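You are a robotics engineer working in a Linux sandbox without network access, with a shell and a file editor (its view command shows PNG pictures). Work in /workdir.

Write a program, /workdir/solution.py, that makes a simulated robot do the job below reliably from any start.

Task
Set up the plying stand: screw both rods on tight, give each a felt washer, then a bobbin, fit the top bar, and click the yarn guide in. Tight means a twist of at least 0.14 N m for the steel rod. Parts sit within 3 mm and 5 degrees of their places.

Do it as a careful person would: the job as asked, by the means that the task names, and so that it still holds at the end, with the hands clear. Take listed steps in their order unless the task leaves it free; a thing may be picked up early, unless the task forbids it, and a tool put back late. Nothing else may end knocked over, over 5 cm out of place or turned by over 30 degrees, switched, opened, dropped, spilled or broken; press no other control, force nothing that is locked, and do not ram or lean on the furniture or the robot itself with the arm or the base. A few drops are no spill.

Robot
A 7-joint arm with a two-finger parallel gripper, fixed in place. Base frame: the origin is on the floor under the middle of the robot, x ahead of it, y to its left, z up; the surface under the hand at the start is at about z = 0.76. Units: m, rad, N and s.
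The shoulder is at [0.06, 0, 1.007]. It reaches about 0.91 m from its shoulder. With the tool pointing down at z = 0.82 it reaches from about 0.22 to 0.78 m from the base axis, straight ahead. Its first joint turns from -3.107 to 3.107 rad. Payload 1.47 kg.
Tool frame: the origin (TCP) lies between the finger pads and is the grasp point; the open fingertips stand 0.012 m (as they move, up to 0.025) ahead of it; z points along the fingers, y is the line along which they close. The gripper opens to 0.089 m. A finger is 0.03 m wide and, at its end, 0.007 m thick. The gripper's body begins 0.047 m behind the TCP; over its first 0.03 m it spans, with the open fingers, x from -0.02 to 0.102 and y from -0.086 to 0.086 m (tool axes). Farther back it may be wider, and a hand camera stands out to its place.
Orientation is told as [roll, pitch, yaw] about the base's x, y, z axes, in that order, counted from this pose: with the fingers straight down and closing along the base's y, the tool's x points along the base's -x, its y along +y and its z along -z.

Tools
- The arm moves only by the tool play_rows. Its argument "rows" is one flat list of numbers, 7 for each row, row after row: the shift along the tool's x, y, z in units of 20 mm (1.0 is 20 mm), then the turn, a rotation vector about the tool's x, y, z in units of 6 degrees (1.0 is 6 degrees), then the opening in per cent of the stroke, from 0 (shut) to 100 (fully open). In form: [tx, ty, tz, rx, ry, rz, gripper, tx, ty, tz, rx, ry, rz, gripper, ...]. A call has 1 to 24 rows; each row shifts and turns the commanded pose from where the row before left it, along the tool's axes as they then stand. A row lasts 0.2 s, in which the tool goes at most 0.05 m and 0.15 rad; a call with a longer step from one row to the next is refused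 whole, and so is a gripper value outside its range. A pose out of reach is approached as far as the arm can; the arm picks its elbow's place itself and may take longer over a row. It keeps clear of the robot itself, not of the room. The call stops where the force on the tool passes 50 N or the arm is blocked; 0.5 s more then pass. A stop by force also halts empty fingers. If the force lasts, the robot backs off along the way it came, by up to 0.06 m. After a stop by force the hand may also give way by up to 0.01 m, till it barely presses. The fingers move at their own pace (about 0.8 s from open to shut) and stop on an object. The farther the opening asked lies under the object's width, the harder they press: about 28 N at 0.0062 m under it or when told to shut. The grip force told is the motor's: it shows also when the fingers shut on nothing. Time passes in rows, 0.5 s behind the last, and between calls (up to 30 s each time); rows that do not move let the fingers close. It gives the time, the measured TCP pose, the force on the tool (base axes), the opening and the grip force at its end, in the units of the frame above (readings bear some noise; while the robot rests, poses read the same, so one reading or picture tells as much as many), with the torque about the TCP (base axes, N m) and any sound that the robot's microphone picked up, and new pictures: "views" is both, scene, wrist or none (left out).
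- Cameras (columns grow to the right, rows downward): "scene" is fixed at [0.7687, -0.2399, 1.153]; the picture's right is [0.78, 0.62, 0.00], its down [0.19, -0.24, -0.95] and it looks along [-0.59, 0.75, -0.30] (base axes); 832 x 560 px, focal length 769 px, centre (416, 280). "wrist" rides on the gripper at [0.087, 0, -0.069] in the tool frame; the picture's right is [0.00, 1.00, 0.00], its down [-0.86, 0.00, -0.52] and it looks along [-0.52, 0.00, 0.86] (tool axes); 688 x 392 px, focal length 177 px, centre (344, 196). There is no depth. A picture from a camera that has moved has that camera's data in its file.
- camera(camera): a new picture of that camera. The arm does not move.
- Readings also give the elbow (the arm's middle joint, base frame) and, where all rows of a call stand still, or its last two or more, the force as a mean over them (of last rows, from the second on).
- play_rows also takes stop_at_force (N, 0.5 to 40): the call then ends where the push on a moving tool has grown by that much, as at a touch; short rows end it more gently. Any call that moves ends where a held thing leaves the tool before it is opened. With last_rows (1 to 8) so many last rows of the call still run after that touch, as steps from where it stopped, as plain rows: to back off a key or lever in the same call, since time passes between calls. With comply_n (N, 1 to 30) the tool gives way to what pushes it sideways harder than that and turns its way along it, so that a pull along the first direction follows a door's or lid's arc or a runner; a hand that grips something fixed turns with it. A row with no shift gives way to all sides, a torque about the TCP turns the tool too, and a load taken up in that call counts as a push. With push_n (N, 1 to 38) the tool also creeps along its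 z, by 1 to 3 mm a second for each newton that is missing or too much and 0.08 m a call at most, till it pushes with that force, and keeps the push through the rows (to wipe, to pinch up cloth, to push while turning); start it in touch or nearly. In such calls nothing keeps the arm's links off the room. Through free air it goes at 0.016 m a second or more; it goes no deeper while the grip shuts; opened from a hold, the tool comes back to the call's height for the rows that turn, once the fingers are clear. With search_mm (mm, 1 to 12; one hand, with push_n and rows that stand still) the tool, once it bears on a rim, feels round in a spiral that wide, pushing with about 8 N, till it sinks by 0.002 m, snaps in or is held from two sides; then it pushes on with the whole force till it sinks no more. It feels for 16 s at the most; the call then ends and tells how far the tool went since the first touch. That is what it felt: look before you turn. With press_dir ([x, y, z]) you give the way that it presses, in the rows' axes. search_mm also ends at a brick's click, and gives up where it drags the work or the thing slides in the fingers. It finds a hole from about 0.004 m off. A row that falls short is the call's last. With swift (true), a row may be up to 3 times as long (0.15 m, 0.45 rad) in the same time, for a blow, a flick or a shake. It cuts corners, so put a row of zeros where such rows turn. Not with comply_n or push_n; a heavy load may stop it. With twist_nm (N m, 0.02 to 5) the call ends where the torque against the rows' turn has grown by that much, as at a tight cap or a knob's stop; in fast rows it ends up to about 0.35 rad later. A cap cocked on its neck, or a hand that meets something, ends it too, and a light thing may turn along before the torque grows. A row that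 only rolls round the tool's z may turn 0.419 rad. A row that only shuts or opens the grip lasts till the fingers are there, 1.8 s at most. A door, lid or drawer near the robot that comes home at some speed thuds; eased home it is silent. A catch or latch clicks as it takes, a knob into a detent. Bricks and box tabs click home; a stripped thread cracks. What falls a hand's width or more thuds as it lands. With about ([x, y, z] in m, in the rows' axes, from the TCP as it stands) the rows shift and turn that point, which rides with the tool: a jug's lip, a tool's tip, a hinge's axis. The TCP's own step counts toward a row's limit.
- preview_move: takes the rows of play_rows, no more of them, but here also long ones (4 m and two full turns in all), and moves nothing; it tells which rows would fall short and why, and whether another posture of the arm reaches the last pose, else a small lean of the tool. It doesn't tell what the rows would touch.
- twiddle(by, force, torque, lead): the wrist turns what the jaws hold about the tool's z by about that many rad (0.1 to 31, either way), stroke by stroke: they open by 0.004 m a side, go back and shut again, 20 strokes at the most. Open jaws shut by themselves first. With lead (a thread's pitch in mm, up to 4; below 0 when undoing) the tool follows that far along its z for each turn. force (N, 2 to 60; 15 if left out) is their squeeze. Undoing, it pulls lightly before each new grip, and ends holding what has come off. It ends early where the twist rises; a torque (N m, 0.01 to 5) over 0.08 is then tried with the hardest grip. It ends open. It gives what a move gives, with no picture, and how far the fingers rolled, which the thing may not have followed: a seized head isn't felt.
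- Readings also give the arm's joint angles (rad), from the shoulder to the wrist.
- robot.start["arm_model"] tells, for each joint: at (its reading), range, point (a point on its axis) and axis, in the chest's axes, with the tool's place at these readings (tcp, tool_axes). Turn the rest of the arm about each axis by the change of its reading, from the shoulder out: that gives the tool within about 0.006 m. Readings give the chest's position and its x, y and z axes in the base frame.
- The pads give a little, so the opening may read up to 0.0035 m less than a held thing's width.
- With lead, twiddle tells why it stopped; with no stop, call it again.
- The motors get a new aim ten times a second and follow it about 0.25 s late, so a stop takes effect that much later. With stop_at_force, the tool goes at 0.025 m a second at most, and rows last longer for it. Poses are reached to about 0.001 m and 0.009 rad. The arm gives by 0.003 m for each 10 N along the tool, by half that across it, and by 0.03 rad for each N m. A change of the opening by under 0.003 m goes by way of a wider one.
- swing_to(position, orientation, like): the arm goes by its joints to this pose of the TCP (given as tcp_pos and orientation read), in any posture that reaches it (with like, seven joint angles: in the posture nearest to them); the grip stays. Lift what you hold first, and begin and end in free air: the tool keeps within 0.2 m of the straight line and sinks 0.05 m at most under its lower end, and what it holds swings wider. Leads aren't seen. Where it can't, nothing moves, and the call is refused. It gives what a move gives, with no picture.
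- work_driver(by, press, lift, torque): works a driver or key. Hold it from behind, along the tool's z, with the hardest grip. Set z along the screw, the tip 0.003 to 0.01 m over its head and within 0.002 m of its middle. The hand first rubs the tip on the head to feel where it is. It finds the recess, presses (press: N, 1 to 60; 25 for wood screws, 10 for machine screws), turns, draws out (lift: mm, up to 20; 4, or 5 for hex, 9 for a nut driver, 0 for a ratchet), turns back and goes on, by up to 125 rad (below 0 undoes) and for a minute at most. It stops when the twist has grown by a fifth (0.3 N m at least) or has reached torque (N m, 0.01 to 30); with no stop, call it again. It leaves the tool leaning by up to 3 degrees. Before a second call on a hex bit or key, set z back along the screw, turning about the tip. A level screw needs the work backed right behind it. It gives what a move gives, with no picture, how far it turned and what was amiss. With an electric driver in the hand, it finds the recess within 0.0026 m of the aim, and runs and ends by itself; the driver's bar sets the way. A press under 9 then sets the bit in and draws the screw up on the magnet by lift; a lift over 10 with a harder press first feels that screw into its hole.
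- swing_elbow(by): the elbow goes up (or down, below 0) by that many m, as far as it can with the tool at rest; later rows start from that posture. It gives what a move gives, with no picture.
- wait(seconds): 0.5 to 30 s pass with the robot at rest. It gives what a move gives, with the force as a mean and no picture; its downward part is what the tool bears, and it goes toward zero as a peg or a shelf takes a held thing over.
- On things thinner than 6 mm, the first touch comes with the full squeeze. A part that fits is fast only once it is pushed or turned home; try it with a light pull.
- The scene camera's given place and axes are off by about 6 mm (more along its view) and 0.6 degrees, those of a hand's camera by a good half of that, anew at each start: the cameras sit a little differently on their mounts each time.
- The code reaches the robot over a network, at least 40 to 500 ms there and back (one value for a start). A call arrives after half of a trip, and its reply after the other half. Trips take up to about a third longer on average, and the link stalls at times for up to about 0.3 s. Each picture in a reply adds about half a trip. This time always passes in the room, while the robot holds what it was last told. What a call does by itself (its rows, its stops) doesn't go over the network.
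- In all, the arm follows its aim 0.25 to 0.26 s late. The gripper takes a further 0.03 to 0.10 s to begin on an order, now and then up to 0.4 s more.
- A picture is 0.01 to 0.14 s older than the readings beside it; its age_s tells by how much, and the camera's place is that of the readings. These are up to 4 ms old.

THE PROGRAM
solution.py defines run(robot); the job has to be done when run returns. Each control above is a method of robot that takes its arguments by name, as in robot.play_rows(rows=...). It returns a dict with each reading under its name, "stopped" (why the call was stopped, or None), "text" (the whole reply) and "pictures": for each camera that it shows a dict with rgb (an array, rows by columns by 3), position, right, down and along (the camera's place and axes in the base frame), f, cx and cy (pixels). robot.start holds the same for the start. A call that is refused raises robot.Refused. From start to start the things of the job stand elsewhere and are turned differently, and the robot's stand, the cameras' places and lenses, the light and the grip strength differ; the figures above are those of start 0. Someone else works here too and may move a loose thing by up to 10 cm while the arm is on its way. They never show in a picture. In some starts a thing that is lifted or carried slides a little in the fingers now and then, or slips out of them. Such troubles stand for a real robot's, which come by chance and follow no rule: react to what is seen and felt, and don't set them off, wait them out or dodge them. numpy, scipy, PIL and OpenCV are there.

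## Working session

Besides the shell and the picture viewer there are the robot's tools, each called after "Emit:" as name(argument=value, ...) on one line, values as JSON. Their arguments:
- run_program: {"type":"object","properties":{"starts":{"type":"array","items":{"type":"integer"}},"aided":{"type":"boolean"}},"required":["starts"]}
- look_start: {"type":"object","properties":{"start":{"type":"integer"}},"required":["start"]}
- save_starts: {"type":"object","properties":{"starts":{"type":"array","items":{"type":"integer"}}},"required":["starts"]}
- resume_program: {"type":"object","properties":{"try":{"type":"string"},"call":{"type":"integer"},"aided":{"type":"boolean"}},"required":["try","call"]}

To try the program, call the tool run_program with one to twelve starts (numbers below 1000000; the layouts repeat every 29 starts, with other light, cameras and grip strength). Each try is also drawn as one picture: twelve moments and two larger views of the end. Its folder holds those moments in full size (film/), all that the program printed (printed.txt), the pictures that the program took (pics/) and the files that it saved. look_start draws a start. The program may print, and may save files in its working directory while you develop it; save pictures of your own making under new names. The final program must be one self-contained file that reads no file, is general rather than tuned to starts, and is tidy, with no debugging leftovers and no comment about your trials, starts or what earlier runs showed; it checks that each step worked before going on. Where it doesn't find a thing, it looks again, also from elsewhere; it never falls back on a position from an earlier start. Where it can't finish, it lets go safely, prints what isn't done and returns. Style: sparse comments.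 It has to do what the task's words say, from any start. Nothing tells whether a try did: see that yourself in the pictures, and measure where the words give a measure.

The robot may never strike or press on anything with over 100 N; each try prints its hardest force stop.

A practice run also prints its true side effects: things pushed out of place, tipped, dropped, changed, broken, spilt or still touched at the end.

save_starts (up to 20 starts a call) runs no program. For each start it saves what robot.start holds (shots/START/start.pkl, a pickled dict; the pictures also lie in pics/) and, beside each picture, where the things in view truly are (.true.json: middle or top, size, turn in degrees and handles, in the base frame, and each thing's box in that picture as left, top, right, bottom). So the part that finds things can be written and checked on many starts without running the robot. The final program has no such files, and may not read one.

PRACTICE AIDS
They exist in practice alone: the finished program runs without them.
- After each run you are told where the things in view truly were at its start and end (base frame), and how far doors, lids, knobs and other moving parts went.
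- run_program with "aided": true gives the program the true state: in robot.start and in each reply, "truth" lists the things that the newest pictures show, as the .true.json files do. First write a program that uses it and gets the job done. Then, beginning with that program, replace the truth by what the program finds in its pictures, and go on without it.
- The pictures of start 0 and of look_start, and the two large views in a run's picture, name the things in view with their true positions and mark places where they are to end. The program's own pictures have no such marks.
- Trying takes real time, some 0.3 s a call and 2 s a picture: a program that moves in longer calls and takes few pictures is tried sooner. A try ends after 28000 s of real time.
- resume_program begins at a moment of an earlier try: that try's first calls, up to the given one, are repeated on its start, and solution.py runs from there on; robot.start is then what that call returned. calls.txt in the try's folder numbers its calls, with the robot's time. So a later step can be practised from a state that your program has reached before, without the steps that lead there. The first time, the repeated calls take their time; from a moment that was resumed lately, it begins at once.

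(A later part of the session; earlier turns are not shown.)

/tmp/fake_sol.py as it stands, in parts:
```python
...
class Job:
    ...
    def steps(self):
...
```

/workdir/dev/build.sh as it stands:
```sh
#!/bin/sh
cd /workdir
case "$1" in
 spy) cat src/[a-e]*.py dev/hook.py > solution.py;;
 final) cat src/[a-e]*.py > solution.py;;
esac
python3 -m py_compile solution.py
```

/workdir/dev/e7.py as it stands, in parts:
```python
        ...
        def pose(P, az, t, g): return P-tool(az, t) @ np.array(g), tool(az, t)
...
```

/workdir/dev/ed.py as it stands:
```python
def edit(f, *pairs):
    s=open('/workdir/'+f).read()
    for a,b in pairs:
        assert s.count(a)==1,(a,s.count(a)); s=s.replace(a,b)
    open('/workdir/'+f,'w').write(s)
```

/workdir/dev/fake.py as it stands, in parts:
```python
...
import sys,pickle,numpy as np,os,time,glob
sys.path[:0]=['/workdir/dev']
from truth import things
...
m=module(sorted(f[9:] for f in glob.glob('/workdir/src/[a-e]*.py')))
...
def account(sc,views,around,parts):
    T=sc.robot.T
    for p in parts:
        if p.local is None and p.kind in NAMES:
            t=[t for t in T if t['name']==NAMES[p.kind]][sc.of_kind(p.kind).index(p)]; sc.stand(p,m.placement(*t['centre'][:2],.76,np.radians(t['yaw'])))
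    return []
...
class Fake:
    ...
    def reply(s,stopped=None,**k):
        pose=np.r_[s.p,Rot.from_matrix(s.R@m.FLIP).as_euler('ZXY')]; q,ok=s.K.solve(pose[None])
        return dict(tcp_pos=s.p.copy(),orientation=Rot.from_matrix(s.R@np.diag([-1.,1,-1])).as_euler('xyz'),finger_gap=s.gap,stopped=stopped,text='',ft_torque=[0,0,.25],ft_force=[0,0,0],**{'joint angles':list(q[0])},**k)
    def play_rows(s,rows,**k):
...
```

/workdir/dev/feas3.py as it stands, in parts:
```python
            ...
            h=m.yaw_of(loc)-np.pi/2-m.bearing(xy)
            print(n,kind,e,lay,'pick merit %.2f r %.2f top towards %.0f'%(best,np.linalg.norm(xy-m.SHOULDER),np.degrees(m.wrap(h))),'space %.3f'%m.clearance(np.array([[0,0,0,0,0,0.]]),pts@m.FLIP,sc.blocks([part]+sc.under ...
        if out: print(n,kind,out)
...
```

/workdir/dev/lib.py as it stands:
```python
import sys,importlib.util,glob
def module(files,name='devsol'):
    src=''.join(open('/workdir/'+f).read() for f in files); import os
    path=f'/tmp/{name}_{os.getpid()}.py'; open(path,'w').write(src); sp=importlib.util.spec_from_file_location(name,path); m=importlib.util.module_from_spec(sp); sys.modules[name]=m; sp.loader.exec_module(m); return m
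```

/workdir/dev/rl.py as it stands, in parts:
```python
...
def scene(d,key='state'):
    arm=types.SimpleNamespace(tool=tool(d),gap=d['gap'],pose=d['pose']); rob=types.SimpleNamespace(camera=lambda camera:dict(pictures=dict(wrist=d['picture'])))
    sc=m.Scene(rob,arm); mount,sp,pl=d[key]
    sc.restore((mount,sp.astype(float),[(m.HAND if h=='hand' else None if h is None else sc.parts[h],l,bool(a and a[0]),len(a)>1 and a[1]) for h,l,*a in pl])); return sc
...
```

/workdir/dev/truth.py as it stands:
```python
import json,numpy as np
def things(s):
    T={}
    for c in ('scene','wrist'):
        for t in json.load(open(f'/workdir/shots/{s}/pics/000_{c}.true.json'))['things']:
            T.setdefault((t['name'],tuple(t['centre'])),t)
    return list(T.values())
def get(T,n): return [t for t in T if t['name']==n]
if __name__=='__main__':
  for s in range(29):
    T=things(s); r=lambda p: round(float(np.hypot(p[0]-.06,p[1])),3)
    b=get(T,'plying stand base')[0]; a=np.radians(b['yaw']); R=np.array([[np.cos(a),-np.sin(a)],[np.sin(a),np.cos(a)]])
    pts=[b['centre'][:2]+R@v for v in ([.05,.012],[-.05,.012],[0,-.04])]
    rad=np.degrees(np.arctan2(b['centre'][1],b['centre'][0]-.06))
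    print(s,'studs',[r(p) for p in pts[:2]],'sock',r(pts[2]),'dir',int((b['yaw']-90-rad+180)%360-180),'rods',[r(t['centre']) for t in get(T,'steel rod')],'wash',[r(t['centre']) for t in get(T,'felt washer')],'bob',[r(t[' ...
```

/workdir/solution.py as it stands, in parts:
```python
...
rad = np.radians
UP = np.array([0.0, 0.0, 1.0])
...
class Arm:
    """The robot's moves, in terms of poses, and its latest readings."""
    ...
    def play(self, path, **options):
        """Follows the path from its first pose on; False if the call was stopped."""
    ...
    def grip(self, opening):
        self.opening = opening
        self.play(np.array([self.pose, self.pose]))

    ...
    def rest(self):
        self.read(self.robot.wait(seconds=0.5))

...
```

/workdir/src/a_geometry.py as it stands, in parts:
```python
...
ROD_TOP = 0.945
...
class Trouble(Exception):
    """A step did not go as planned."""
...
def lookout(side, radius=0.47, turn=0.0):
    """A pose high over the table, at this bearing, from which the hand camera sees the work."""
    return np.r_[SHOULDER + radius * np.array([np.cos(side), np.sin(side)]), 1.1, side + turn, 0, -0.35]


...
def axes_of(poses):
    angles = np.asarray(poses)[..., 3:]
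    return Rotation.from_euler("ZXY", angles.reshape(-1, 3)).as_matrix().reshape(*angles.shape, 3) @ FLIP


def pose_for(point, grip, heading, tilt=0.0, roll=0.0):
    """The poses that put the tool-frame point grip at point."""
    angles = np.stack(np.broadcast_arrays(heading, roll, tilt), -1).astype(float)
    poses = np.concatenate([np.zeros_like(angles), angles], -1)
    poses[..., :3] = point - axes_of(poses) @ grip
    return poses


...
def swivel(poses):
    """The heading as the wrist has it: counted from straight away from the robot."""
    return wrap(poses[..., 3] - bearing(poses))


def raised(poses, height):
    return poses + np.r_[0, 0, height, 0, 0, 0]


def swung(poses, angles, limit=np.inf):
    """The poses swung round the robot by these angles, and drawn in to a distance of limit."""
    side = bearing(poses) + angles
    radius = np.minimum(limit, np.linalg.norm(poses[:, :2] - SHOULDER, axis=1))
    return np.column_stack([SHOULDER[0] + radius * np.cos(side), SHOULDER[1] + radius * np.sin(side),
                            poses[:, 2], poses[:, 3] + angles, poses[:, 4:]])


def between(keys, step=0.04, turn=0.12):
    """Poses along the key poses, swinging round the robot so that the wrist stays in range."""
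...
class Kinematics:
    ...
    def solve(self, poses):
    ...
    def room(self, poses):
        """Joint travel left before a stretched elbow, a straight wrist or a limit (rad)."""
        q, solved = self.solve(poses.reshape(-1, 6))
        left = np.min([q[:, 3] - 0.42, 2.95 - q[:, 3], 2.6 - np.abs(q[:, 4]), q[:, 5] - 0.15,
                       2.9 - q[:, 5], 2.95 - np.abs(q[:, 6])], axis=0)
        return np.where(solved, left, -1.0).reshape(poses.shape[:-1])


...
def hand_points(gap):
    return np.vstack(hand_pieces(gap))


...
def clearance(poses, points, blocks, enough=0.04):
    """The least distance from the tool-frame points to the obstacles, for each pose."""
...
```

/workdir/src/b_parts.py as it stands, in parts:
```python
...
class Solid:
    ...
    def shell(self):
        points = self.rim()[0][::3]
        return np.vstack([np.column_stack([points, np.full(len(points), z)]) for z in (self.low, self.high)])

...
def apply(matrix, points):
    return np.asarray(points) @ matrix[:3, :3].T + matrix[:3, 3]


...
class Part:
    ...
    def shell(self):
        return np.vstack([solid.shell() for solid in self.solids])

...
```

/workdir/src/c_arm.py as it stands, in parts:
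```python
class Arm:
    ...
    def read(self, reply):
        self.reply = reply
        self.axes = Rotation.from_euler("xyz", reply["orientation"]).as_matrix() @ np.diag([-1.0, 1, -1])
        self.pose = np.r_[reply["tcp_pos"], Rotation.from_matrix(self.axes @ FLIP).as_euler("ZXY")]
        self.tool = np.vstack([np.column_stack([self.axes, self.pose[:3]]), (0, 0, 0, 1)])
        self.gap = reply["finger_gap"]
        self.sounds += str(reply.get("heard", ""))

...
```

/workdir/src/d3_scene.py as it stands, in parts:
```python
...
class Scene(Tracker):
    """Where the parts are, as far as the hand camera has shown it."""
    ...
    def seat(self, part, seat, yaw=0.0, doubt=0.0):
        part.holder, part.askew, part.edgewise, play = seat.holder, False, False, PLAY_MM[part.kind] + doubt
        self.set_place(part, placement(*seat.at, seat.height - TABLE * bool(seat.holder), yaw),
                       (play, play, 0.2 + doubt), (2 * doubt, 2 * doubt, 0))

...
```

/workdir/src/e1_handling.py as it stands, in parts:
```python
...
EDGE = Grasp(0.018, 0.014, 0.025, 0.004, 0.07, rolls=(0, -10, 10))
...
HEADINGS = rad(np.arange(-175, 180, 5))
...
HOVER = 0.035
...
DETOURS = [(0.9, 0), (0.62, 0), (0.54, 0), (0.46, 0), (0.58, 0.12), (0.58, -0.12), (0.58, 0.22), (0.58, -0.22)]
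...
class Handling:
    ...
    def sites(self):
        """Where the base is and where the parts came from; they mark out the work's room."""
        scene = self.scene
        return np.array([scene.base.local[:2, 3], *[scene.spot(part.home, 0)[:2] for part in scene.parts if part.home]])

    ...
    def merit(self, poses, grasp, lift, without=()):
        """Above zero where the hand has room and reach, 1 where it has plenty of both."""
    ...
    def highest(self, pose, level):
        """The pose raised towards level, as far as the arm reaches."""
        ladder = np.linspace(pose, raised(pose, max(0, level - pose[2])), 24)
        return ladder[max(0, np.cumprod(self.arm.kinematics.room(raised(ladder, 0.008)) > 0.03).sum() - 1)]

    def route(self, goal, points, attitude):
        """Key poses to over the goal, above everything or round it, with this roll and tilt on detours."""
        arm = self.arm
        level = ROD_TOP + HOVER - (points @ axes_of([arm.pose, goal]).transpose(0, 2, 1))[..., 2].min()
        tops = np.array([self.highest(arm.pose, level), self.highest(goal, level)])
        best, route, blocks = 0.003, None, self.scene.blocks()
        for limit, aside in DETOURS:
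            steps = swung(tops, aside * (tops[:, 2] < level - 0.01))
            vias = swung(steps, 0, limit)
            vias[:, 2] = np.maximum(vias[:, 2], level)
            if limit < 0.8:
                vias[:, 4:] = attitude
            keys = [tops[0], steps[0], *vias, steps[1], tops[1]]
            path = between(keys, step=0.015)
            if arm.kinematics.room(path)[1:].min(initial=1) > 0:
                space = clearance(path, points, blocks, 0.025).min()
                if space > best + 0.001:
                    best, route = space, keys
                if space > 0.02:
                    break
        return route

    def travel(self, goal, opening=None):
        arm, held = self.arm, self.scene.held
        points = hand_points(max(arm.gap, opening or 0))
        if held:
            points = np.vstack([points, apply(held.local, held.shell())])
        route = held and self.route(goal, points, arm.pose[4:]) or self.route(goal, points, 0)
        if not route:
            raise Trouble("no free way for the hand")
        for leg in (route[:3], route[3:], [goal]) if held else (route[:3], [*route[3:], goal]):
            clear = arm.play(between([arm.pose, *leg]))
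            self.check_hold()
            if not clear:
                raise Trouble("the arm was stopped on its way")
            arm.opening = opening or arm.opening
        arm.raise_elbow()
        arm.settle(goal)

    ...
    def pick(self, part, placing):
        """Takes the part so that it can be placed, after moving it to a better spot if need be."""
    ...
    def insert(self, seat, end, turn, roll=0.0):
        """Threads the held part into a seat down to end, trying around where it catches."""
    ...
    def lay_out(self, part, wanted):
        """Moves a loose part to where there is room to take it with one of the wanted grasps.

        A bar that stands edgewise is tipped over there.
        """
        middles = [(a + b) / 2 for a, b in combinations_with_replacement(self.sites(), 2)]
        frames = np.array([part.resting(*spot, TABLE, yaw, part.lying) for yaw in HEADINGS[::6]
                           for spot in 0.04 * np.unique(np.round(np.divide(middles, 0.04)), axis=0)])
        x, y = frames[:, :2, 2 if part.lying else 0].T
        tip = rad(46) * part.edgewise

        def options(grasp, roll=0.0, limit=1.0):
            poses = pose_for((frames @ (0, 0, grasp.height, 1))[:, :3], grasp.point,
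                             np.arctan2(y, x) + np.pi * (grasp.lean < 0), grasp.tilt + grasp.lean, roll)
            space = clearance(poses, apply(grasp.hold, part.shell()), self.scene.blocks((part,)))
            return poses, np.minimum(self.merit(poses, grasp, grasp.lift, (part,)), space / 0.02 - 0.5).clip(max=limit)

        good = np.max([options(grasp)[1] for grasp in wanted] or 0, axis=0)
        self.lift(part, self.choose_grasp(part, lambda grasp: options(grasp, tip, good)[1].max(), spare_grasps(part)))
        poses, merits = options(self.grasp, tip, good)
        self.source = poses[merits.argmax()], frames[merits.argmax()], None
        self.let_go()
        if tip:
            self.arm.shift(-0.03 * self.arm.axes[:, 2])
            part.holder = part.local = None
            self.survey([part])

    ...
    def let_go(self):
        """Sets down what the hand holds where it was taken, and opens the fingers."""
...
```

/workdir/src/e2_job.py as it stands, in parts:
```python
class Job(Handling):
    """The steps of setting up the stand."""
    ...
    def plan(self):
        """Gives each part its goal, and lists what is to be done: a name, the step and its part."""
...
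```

```bash
cd /workdir && cat > /tmp/t.py <<'E'
import sys; sys.path[:0]=['/workdir/dev']
from fake import *
from collections import Counter
C=Counter()
for n in (2,8,17,22):
    f=Fake(n); job=m.Job(f); sc=job.scene; m.Scene.account(sc,None,None,sc.parts[:5]); steps=job.plan()
    for _,_,p in steps[:6]: sc.seat(p,p.goal)
    f.p=m.lookout(job.side)[:3]; f.R=m.axes_of(m.lookout(job.side)); job.arm.read(f.reply())
    bar=steps[6][2]; job.pick(bar,lambda g:1)
    mid=[(a+b)/2 for a,b in m.combinations_with_replacement(job.sites(),2)]
    P=np.array([m.pose_for(np.r_[s,.778],m.EDGE.point,h,0.,np.radians(46)) for s in mid for h in m.HEADINGS[::6]])
    me=job.merit(P,m.EDGE,.07,(bar,)); pts=np.vstack([m.hand_points(.022),m.apply(bar.local,bar.shell())])
    for k in np.argsort(-me)[:25]:
        g=m.raised(P[k],.055); r=job.route(g,pts,job.arm.pose[4:]) or job.route(g,pts,0); C[bool(r)]+=1
        if not r:
            top=job.highest(g,1.02); path=m.between([job.highest(job.arm.pose,1.02),top],step=.015); q,ok=job.arm.kinematics.solve(path); room=job.arm.kinematics.room(path); i=room.argmin()
            print(n,'merit %.2f'%me[k],'swivel %.0f'%np.degrees(m.swivel(P[k])),'top',top[2].round(3),'room %.2f at %d/%d'%(room[i],i,len(path)),q[i].round(2))
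print(C)
E
OMP_NUM_THREADS=1 python3 /tmp/t.py
```

```text
2 merit 0.87 swivel 175 top 1.02 room -1.00 at 8/23 [ 1.31  0.86  0.    0.6   0.06  1.97 -1.37]
2 merit 0.80 swivel 172 top 0.968 room -1.00 at 8/23 [ 1.33  1.1   0.    0.22  0.07  2.11 -1.34]
2 merit 0.06 swivel -75 top 0.848 room 0.03 at 16/17 [ 1.44  0.33  0.    2.12  2.11  0.18 -0.7 ]
2 merit -0.16 swivel 174 top 1.02 room -1.00 at 12/23 [ 1.37  1.04  0.    0.28 -0.11  2.25 -1.84]
8 merit 0.93 swivel 173 top 1.02 room -1.00 at 20/36 [ 1.28  1.04  0.    0.27  0.17  2.26 -1.18]
8 merit 0.68 swivel 88 top 0.885 room 0.16 at 33/34 [ 0.64  1.13  0.    0.58  0.03  2.23 -1.53]
17 merit 0.96 swivel 178 top 1.02 room -1.00 at 2/24 [ 0.79  1.2   0.    0.24  0.16  1.78 -1.61]
22 merit 0.93 swivel 177 top 1.02 room -1.00 at 9/24 [ 1.31  0.85  0.    0.61  0.05  1.98 -1.39]
22 merit 0.89 swivel 171 top 1.02 room -1.00 at 7/24 [ 1.33  1.02  0.    0.3   0.11  2.04 -1.12]
22 merit 0.85 swivel 180 top 1.02 room -1.00 at 7/24 [ 1.29  0.86  0.    0.61  0.09  1.9  -1.18]
Counter({True: 90, False: 10})
```

```bash
cd /workdir && python3 - <<'E'
import sys; sys.path.insert(0,'/workdir/dev')
from ed import edit
s=open('/workdir/src/e1_handling.py').read()
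a=s.index('    def route(self'); b=s.index('        for leg in (route[:3]')
s=s[:a]+'''    def route(self, goal, opening=None):
        """Key poses to above the goal: over the top of everything, or round it where reach demands that."""
        arm, held = self.arm, self.scene.held
        points = hand_points(max(arm.gap, opening or 0))
        if held:
            points = np.vstack([points, apply(held.local, held.shell())])
        level = ROD_TOP + HOVER - (points @ axes_of([arm.pose, goal]).transpose(0, 2, 1))[..., 2].min()
        tops = np.array([self.highest(arm.pose, level), self.highest(goal, level)])
        best, route, blocks = 0.003, None, self.scene.blocks()
        for attitude in (arm.pose[4:], 0) if held else (0,):
            for limit, aside in () if route else DETOURS:
                steps = swung(tops, aside * (tops[:, 2] < level - 0.01))
                vias = swung(steps, 0, limit)
                vias[:, 2] = np.maximum(vias[:, 2], level)
                if limit < 0.8:
                    vias[:, 4:] = attitude
                keys = [tops[0], steps[0], *vias, steps[1], tops[1]]
                path = between(keys, step=0.015)
                if arm.kinematics.room(path)[1:].min(initial=1) > 0:
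                    space = clearance(path, points, blocks, 0.025).min()
                    if space > best + 0.001:
                        best, route = space, keys
                    if space > 0.02:
                        break
        return route

    def travel(self, goal, opening=None):
        arm, held, route = self.arm, self.scene.held, self.route(goal, opening)
        if not route:
            raise Trouble("no free way for the hand")
'''+s[b:]
open('/workdir/src/e1_handling.py','w').write(s)
edit('src/e1_handling.py',
('''        self.source = poses[merits.argmax()], frames[merits.argmax()], None
        self.let_go()
''','''        choices = (best for best in np.argsort(-merits)[:12] if merits[best] > 0 and self.route(raised(poses[best], 0.055)))
        self.source = next(((poses[best], frames[best], None) for best in choices), self.source)
        self.let_go()
'''))
edit('src/e1_handling.py',
('''        choices = (best for best in np.argsort(-merits)[:12] if merits[best] > 0 and self.route(raised(poses[best], 0.055)))
        self.source = next(((poses[best], frames[best], None) for best in choices), self.source)
''','''        for best in np.argsort(-merits)[:12]:
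            if merits[best] > 0 and self.route(raised(poses[best], 0.055)):
                self.source = poses[best], frames[best], None
                break
'''))
E
awk 'length>120' src/*.py; grep -n "slipped" runs/035_start{2,17,19,22}/trace.txt; for r in 2 17 19 22; do grep -B4 "slipped" runs/035_start$r/trace.txt | cut -c1-220; done
```

```text
runs/035_start2/trace.txt:75:   ## lost the bar has slipped
runs/035_start17/trace.txt:242:   ## lost the bar has slipped
runs/035_start19/trace.txt:32:   ## lost the bar has slipped
runs/035_start22/trace.txt:350:   ##  ! bobbin the bobbin has slipped
57 lift2>lift>look camera
   ##    base 0.63 [ 0.5  0.8 -0. ] barH 0.92 [ 0.7 -0.1  0.1] moved [0.2 0.4 0.3]
   ## lost no free way for the hand
58 let_go>travel t134 [0.1527, 0.5884, 1.0052] [-0.002, 0.002, -2.526] F [0.3, -0.1, -0.1] 0.02 gap 0.0001 q 0.271 1.372 0.867 heard: thud
   ## lost the bar has slipped
194 lift2>lift>look camera
   ##    base 0.68 [ 0.6  0.7 -0. ] barH 0.96 [-0.  -0.2 -0.5] moved [-0.3  0.4  0.3]
   ## bar RECOVERED
195 let_go>travel t398 [0.3999, 0.4819, 1.0096] [-0.002, 0.004, -2.018] F [-0.1, -0.9, -0.7] -0.02 gap 0.0 q 0.112 1.4 -0.141 heard: thud stopped in row 5: the held thing left the tool; the commanded pose is 
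   ## lost the bar has slipped
21 lift2>lift>shift t56 [0.2778, 0.6984, 0.8215] [0.0, 0.525, -0.697] F [-1.7, 0.5, 0.2] 0.02 gap 0.022 q 0.307 1.011 -1.477
22 lift2>lift>look camera
   ##    barH 0.81 [ 1.  -0.6  0.2] moved [ 0.2  0.  -0. ]
23 travel t60 [0.2686, 0.6567, 1.0111] [0.014, 0.529, -0.691] F [0.2, -1.0, 4.2] -0.03 gap 0.0 q 0.361 1.089 -1.365 heard: thud stopped in row 8: the held thing left the tool; the commanded pose is 
   ## lost the bar has slipped
282 lift2>lift>shift t551 [0.2601, 0.4129, 0.828] [0.52, -0.002, -2.365] F [-0.3, 0.7, -0.1] 0.01 gap 0.0494 q 0.061 2.018 0.853
283 lift2>lift>look camera
   ##    base 0.55 bobbinH 0.07 moved [ 0.1 -0.2  0.1]
284 lay_out>let_go>travel t555 [0.2623, 0.4183, 0.8636] [0.511, 0.026, -2.358] F [0.7, 2.0, 5.2] -0.12 gap 0.0001 q 0.077 2.0 0.829 stopped in row 3: the held thing left the tool; the commanded pose is 
   ##  ! bobbin the bobbin has slipped
```

```bash
cd /workdir && cat > dev/x_drop4.py <<'E'

_real = _run
def _run(robot):
    rng = np.random.default_rng(int(abs(robot.start['tcp_pos'][0])*1e6)+SEED); left = Counter(DROPS); play = Arm.play; Job.tighten = lambda *a: None; dropped = []
    def p2(arm, path, **o):
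        held = robot.job.scene.held
        if held and left[held.kind] and held not in dropped and len(path) > 4 and _sys._getframe(1).f_code.co_name == 'travel' and (rng.random() < .55 or path[-1, 2]-path[0, 2] < .05):
            left[held.kind] -= 1; dropped.append(held); ax = axes_of(path); back = ax[:-1].transpose(0, 2, 1); k = int(rng.integers(1, max(2, len(path)-2)))
            rows = np.column_stack([np.einsum("nij,nj->ni", back, np.diff(path[:, :3], axis=0))/.02, Rotation.from_matrix(back@ax[1:]).as_rotvec()/rad(6), (arm.gap+.012)/.00089*(np.arange(1, len(path)) >= k)])
            for a in range(0, len(rows), 24): arm.read(robot.play_rows(rows=rows[a:a+24].ravel().tolist()))
            arm.rest(); arm.grip(0); print('DROP', held.kind); return True
        return play(arm, path, **o)
    Arm.play = p2; lay, rec = Job.lay_out, Job.recover
    def lay2(job, *a): print('LAY OUT'); lay(job, *a)
    def rec2(job, part, k):
        rec(job, part, k)
        if part.local is not None and not part.holder: print('found', 'edgewise'*part.edgewise+'lying'*int(part.lying), 'askew'*part.askew, apply(part.local, part.height/2*UP).round(3))
    Job.lay_out, Job.recover = lay2, rec2
    _real(robot)
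SEED, DROPS = 0, dict(bobbin=2, bar=1)
E
export OMP_NUM_THREADS=1; (python3 dev/fake.py $(seq 0 2 28) > /tmp/a.txt 2>&1 & python3 dev/fake.py $(seq 1 2 28) > /tmp/b.txt 2>&1; wait); cat /tmp/a.txt /tmp/b.txt | cut -c1-150 | sort -n; dev/build.sh spy && cat dev/x_drop4.py >> solution.py && python3 -m py_compile solution.py
```

```text
0 side 42 rod0 rod-12 was0 was0 bob-12 bob-20 bar0 gui10m OK sim 449 cpu 14
1 side 41 rod0 rod0 was0 was0 bob0 bob0 bar0 gui10m OK sim 419 cpu 14
2 side 49 rod0 rod0 was0 was0 bob-20 bob-12 bar0 gui-10m OK sim 449 cpu 13
3 side 53 rod-20 rod-12 was-20 was0 bob-20 bob0 bar-30 gui10m OK sim 543 cpu 20
4 side 37 rod0 rod-12 was0 was0 bob0 bob-12 bar0 gui10m OK sim 450 cpu 16
5 side 55 rod0 rod0 was0 was0 bob-12 bob0 bar10 gui10m OK sim 431 cpu 15
6 side 46 rod-12 rod-20 was0 was0 bob-12 bob-12 bar0 gui-5s OK sim 478 cpu 15
7 side 41 rod0 rod0 was0 was0 bob0 bob0 bar0 gui10m OK sim 445 cpu 12
8 side 45 rod0 rod0 was-12 was-12 bob-12 bob0 bar0 gui-10m OK sim 458 cpu 14
9 side 40 rod0 rod0 was0 was0 bob0 bob-12 bar0 gui10m OK sim 450 cpu 13
10 side 47 rod-20 rod-20 was-12 was0 bob-12 bob0 bar-10 gui10m OK sim 470 cpu 16
11 side 41 rod-20 rod-28 was-12 was-12 bob-20 bob-20 bar-10 gui-10m OK sim 587 cpu 16
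12 side 44 rod-12 rod-12 was0 was0 bob-12 bob-12 bar0 gui10m OK sim 459 cpu 13
13 side 52 rod-12 rod-12 was-12 was0 bob-12 bob0 bar-30 gui10m OK sim 444 cpu 13
14 side 39 rod0 rod0 was0 was0 bob0 bob0 bar-10 gui10m OK sim 439 cpu 12
15 side 50 rod0 rod0 was0 was-12 bob-12 bob-12 bar0 gui-10m OK sim 470 cpu 16
16 side 42 rod-12 rod-12 was0 was0 bob-12 bob0 bar-10 gui10m OK sim 469 cpu 14
17 side 36 rod-12 rod-12 was0 was0 bob0 bob0 bar-10 gui10m OK sim 462 cpu 16
18 side 53 rod-12 rod-12 was-12 was0 bob-12 bob-28 bar-10 gui10m OK sim 464 cpu 17
19 side 38 rod0 rod0 was0 was0 bob-12 bob0 bar0 gui10m OK sim 445 cpu 15
20 side 43 rod0 rod0 was0 was0 bob0 bob0 bar0 gui10m OK sim 447 cpu 14
21 side 32 rod-20 rod-28 was-20 was-12 bob-20 bob-12 bar-10 gui10m OK sim 542 cpu 17
22 side 47 rod0 rod0 was0 was0 bob0 bob-12 bar0 gui10m OK sim 474 cpu 15
23 side 39 rod0 rod-12 was0 was0 bob0 bob0 bar0 gui10m OK sim 468 cpu 17
24 side 36 rod0 rod0 was0 was0 bob0 bob0 bar0 gui10m OK sim 450 cpu 16
25 side 48 rod-12 rod-12 was0 was0 bob-20 bob0 bar-20 gui10m OK sim 471 cpu 17
26 side 45 rod-12 rod-12 was-12 was-12 bob-20 bob-12 bar0 gui-10s OK sim 588 cpu 23
27 side 41 rod-12 rod-12 was-12 was0 bob-20 bob0 bar0 gui10m OK sim 548 cpu 20
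28 side 51 rod0 rod-12 was0 was0 bob0 bob-12 bar0 gui10m OK sim 462 cpu 16
```

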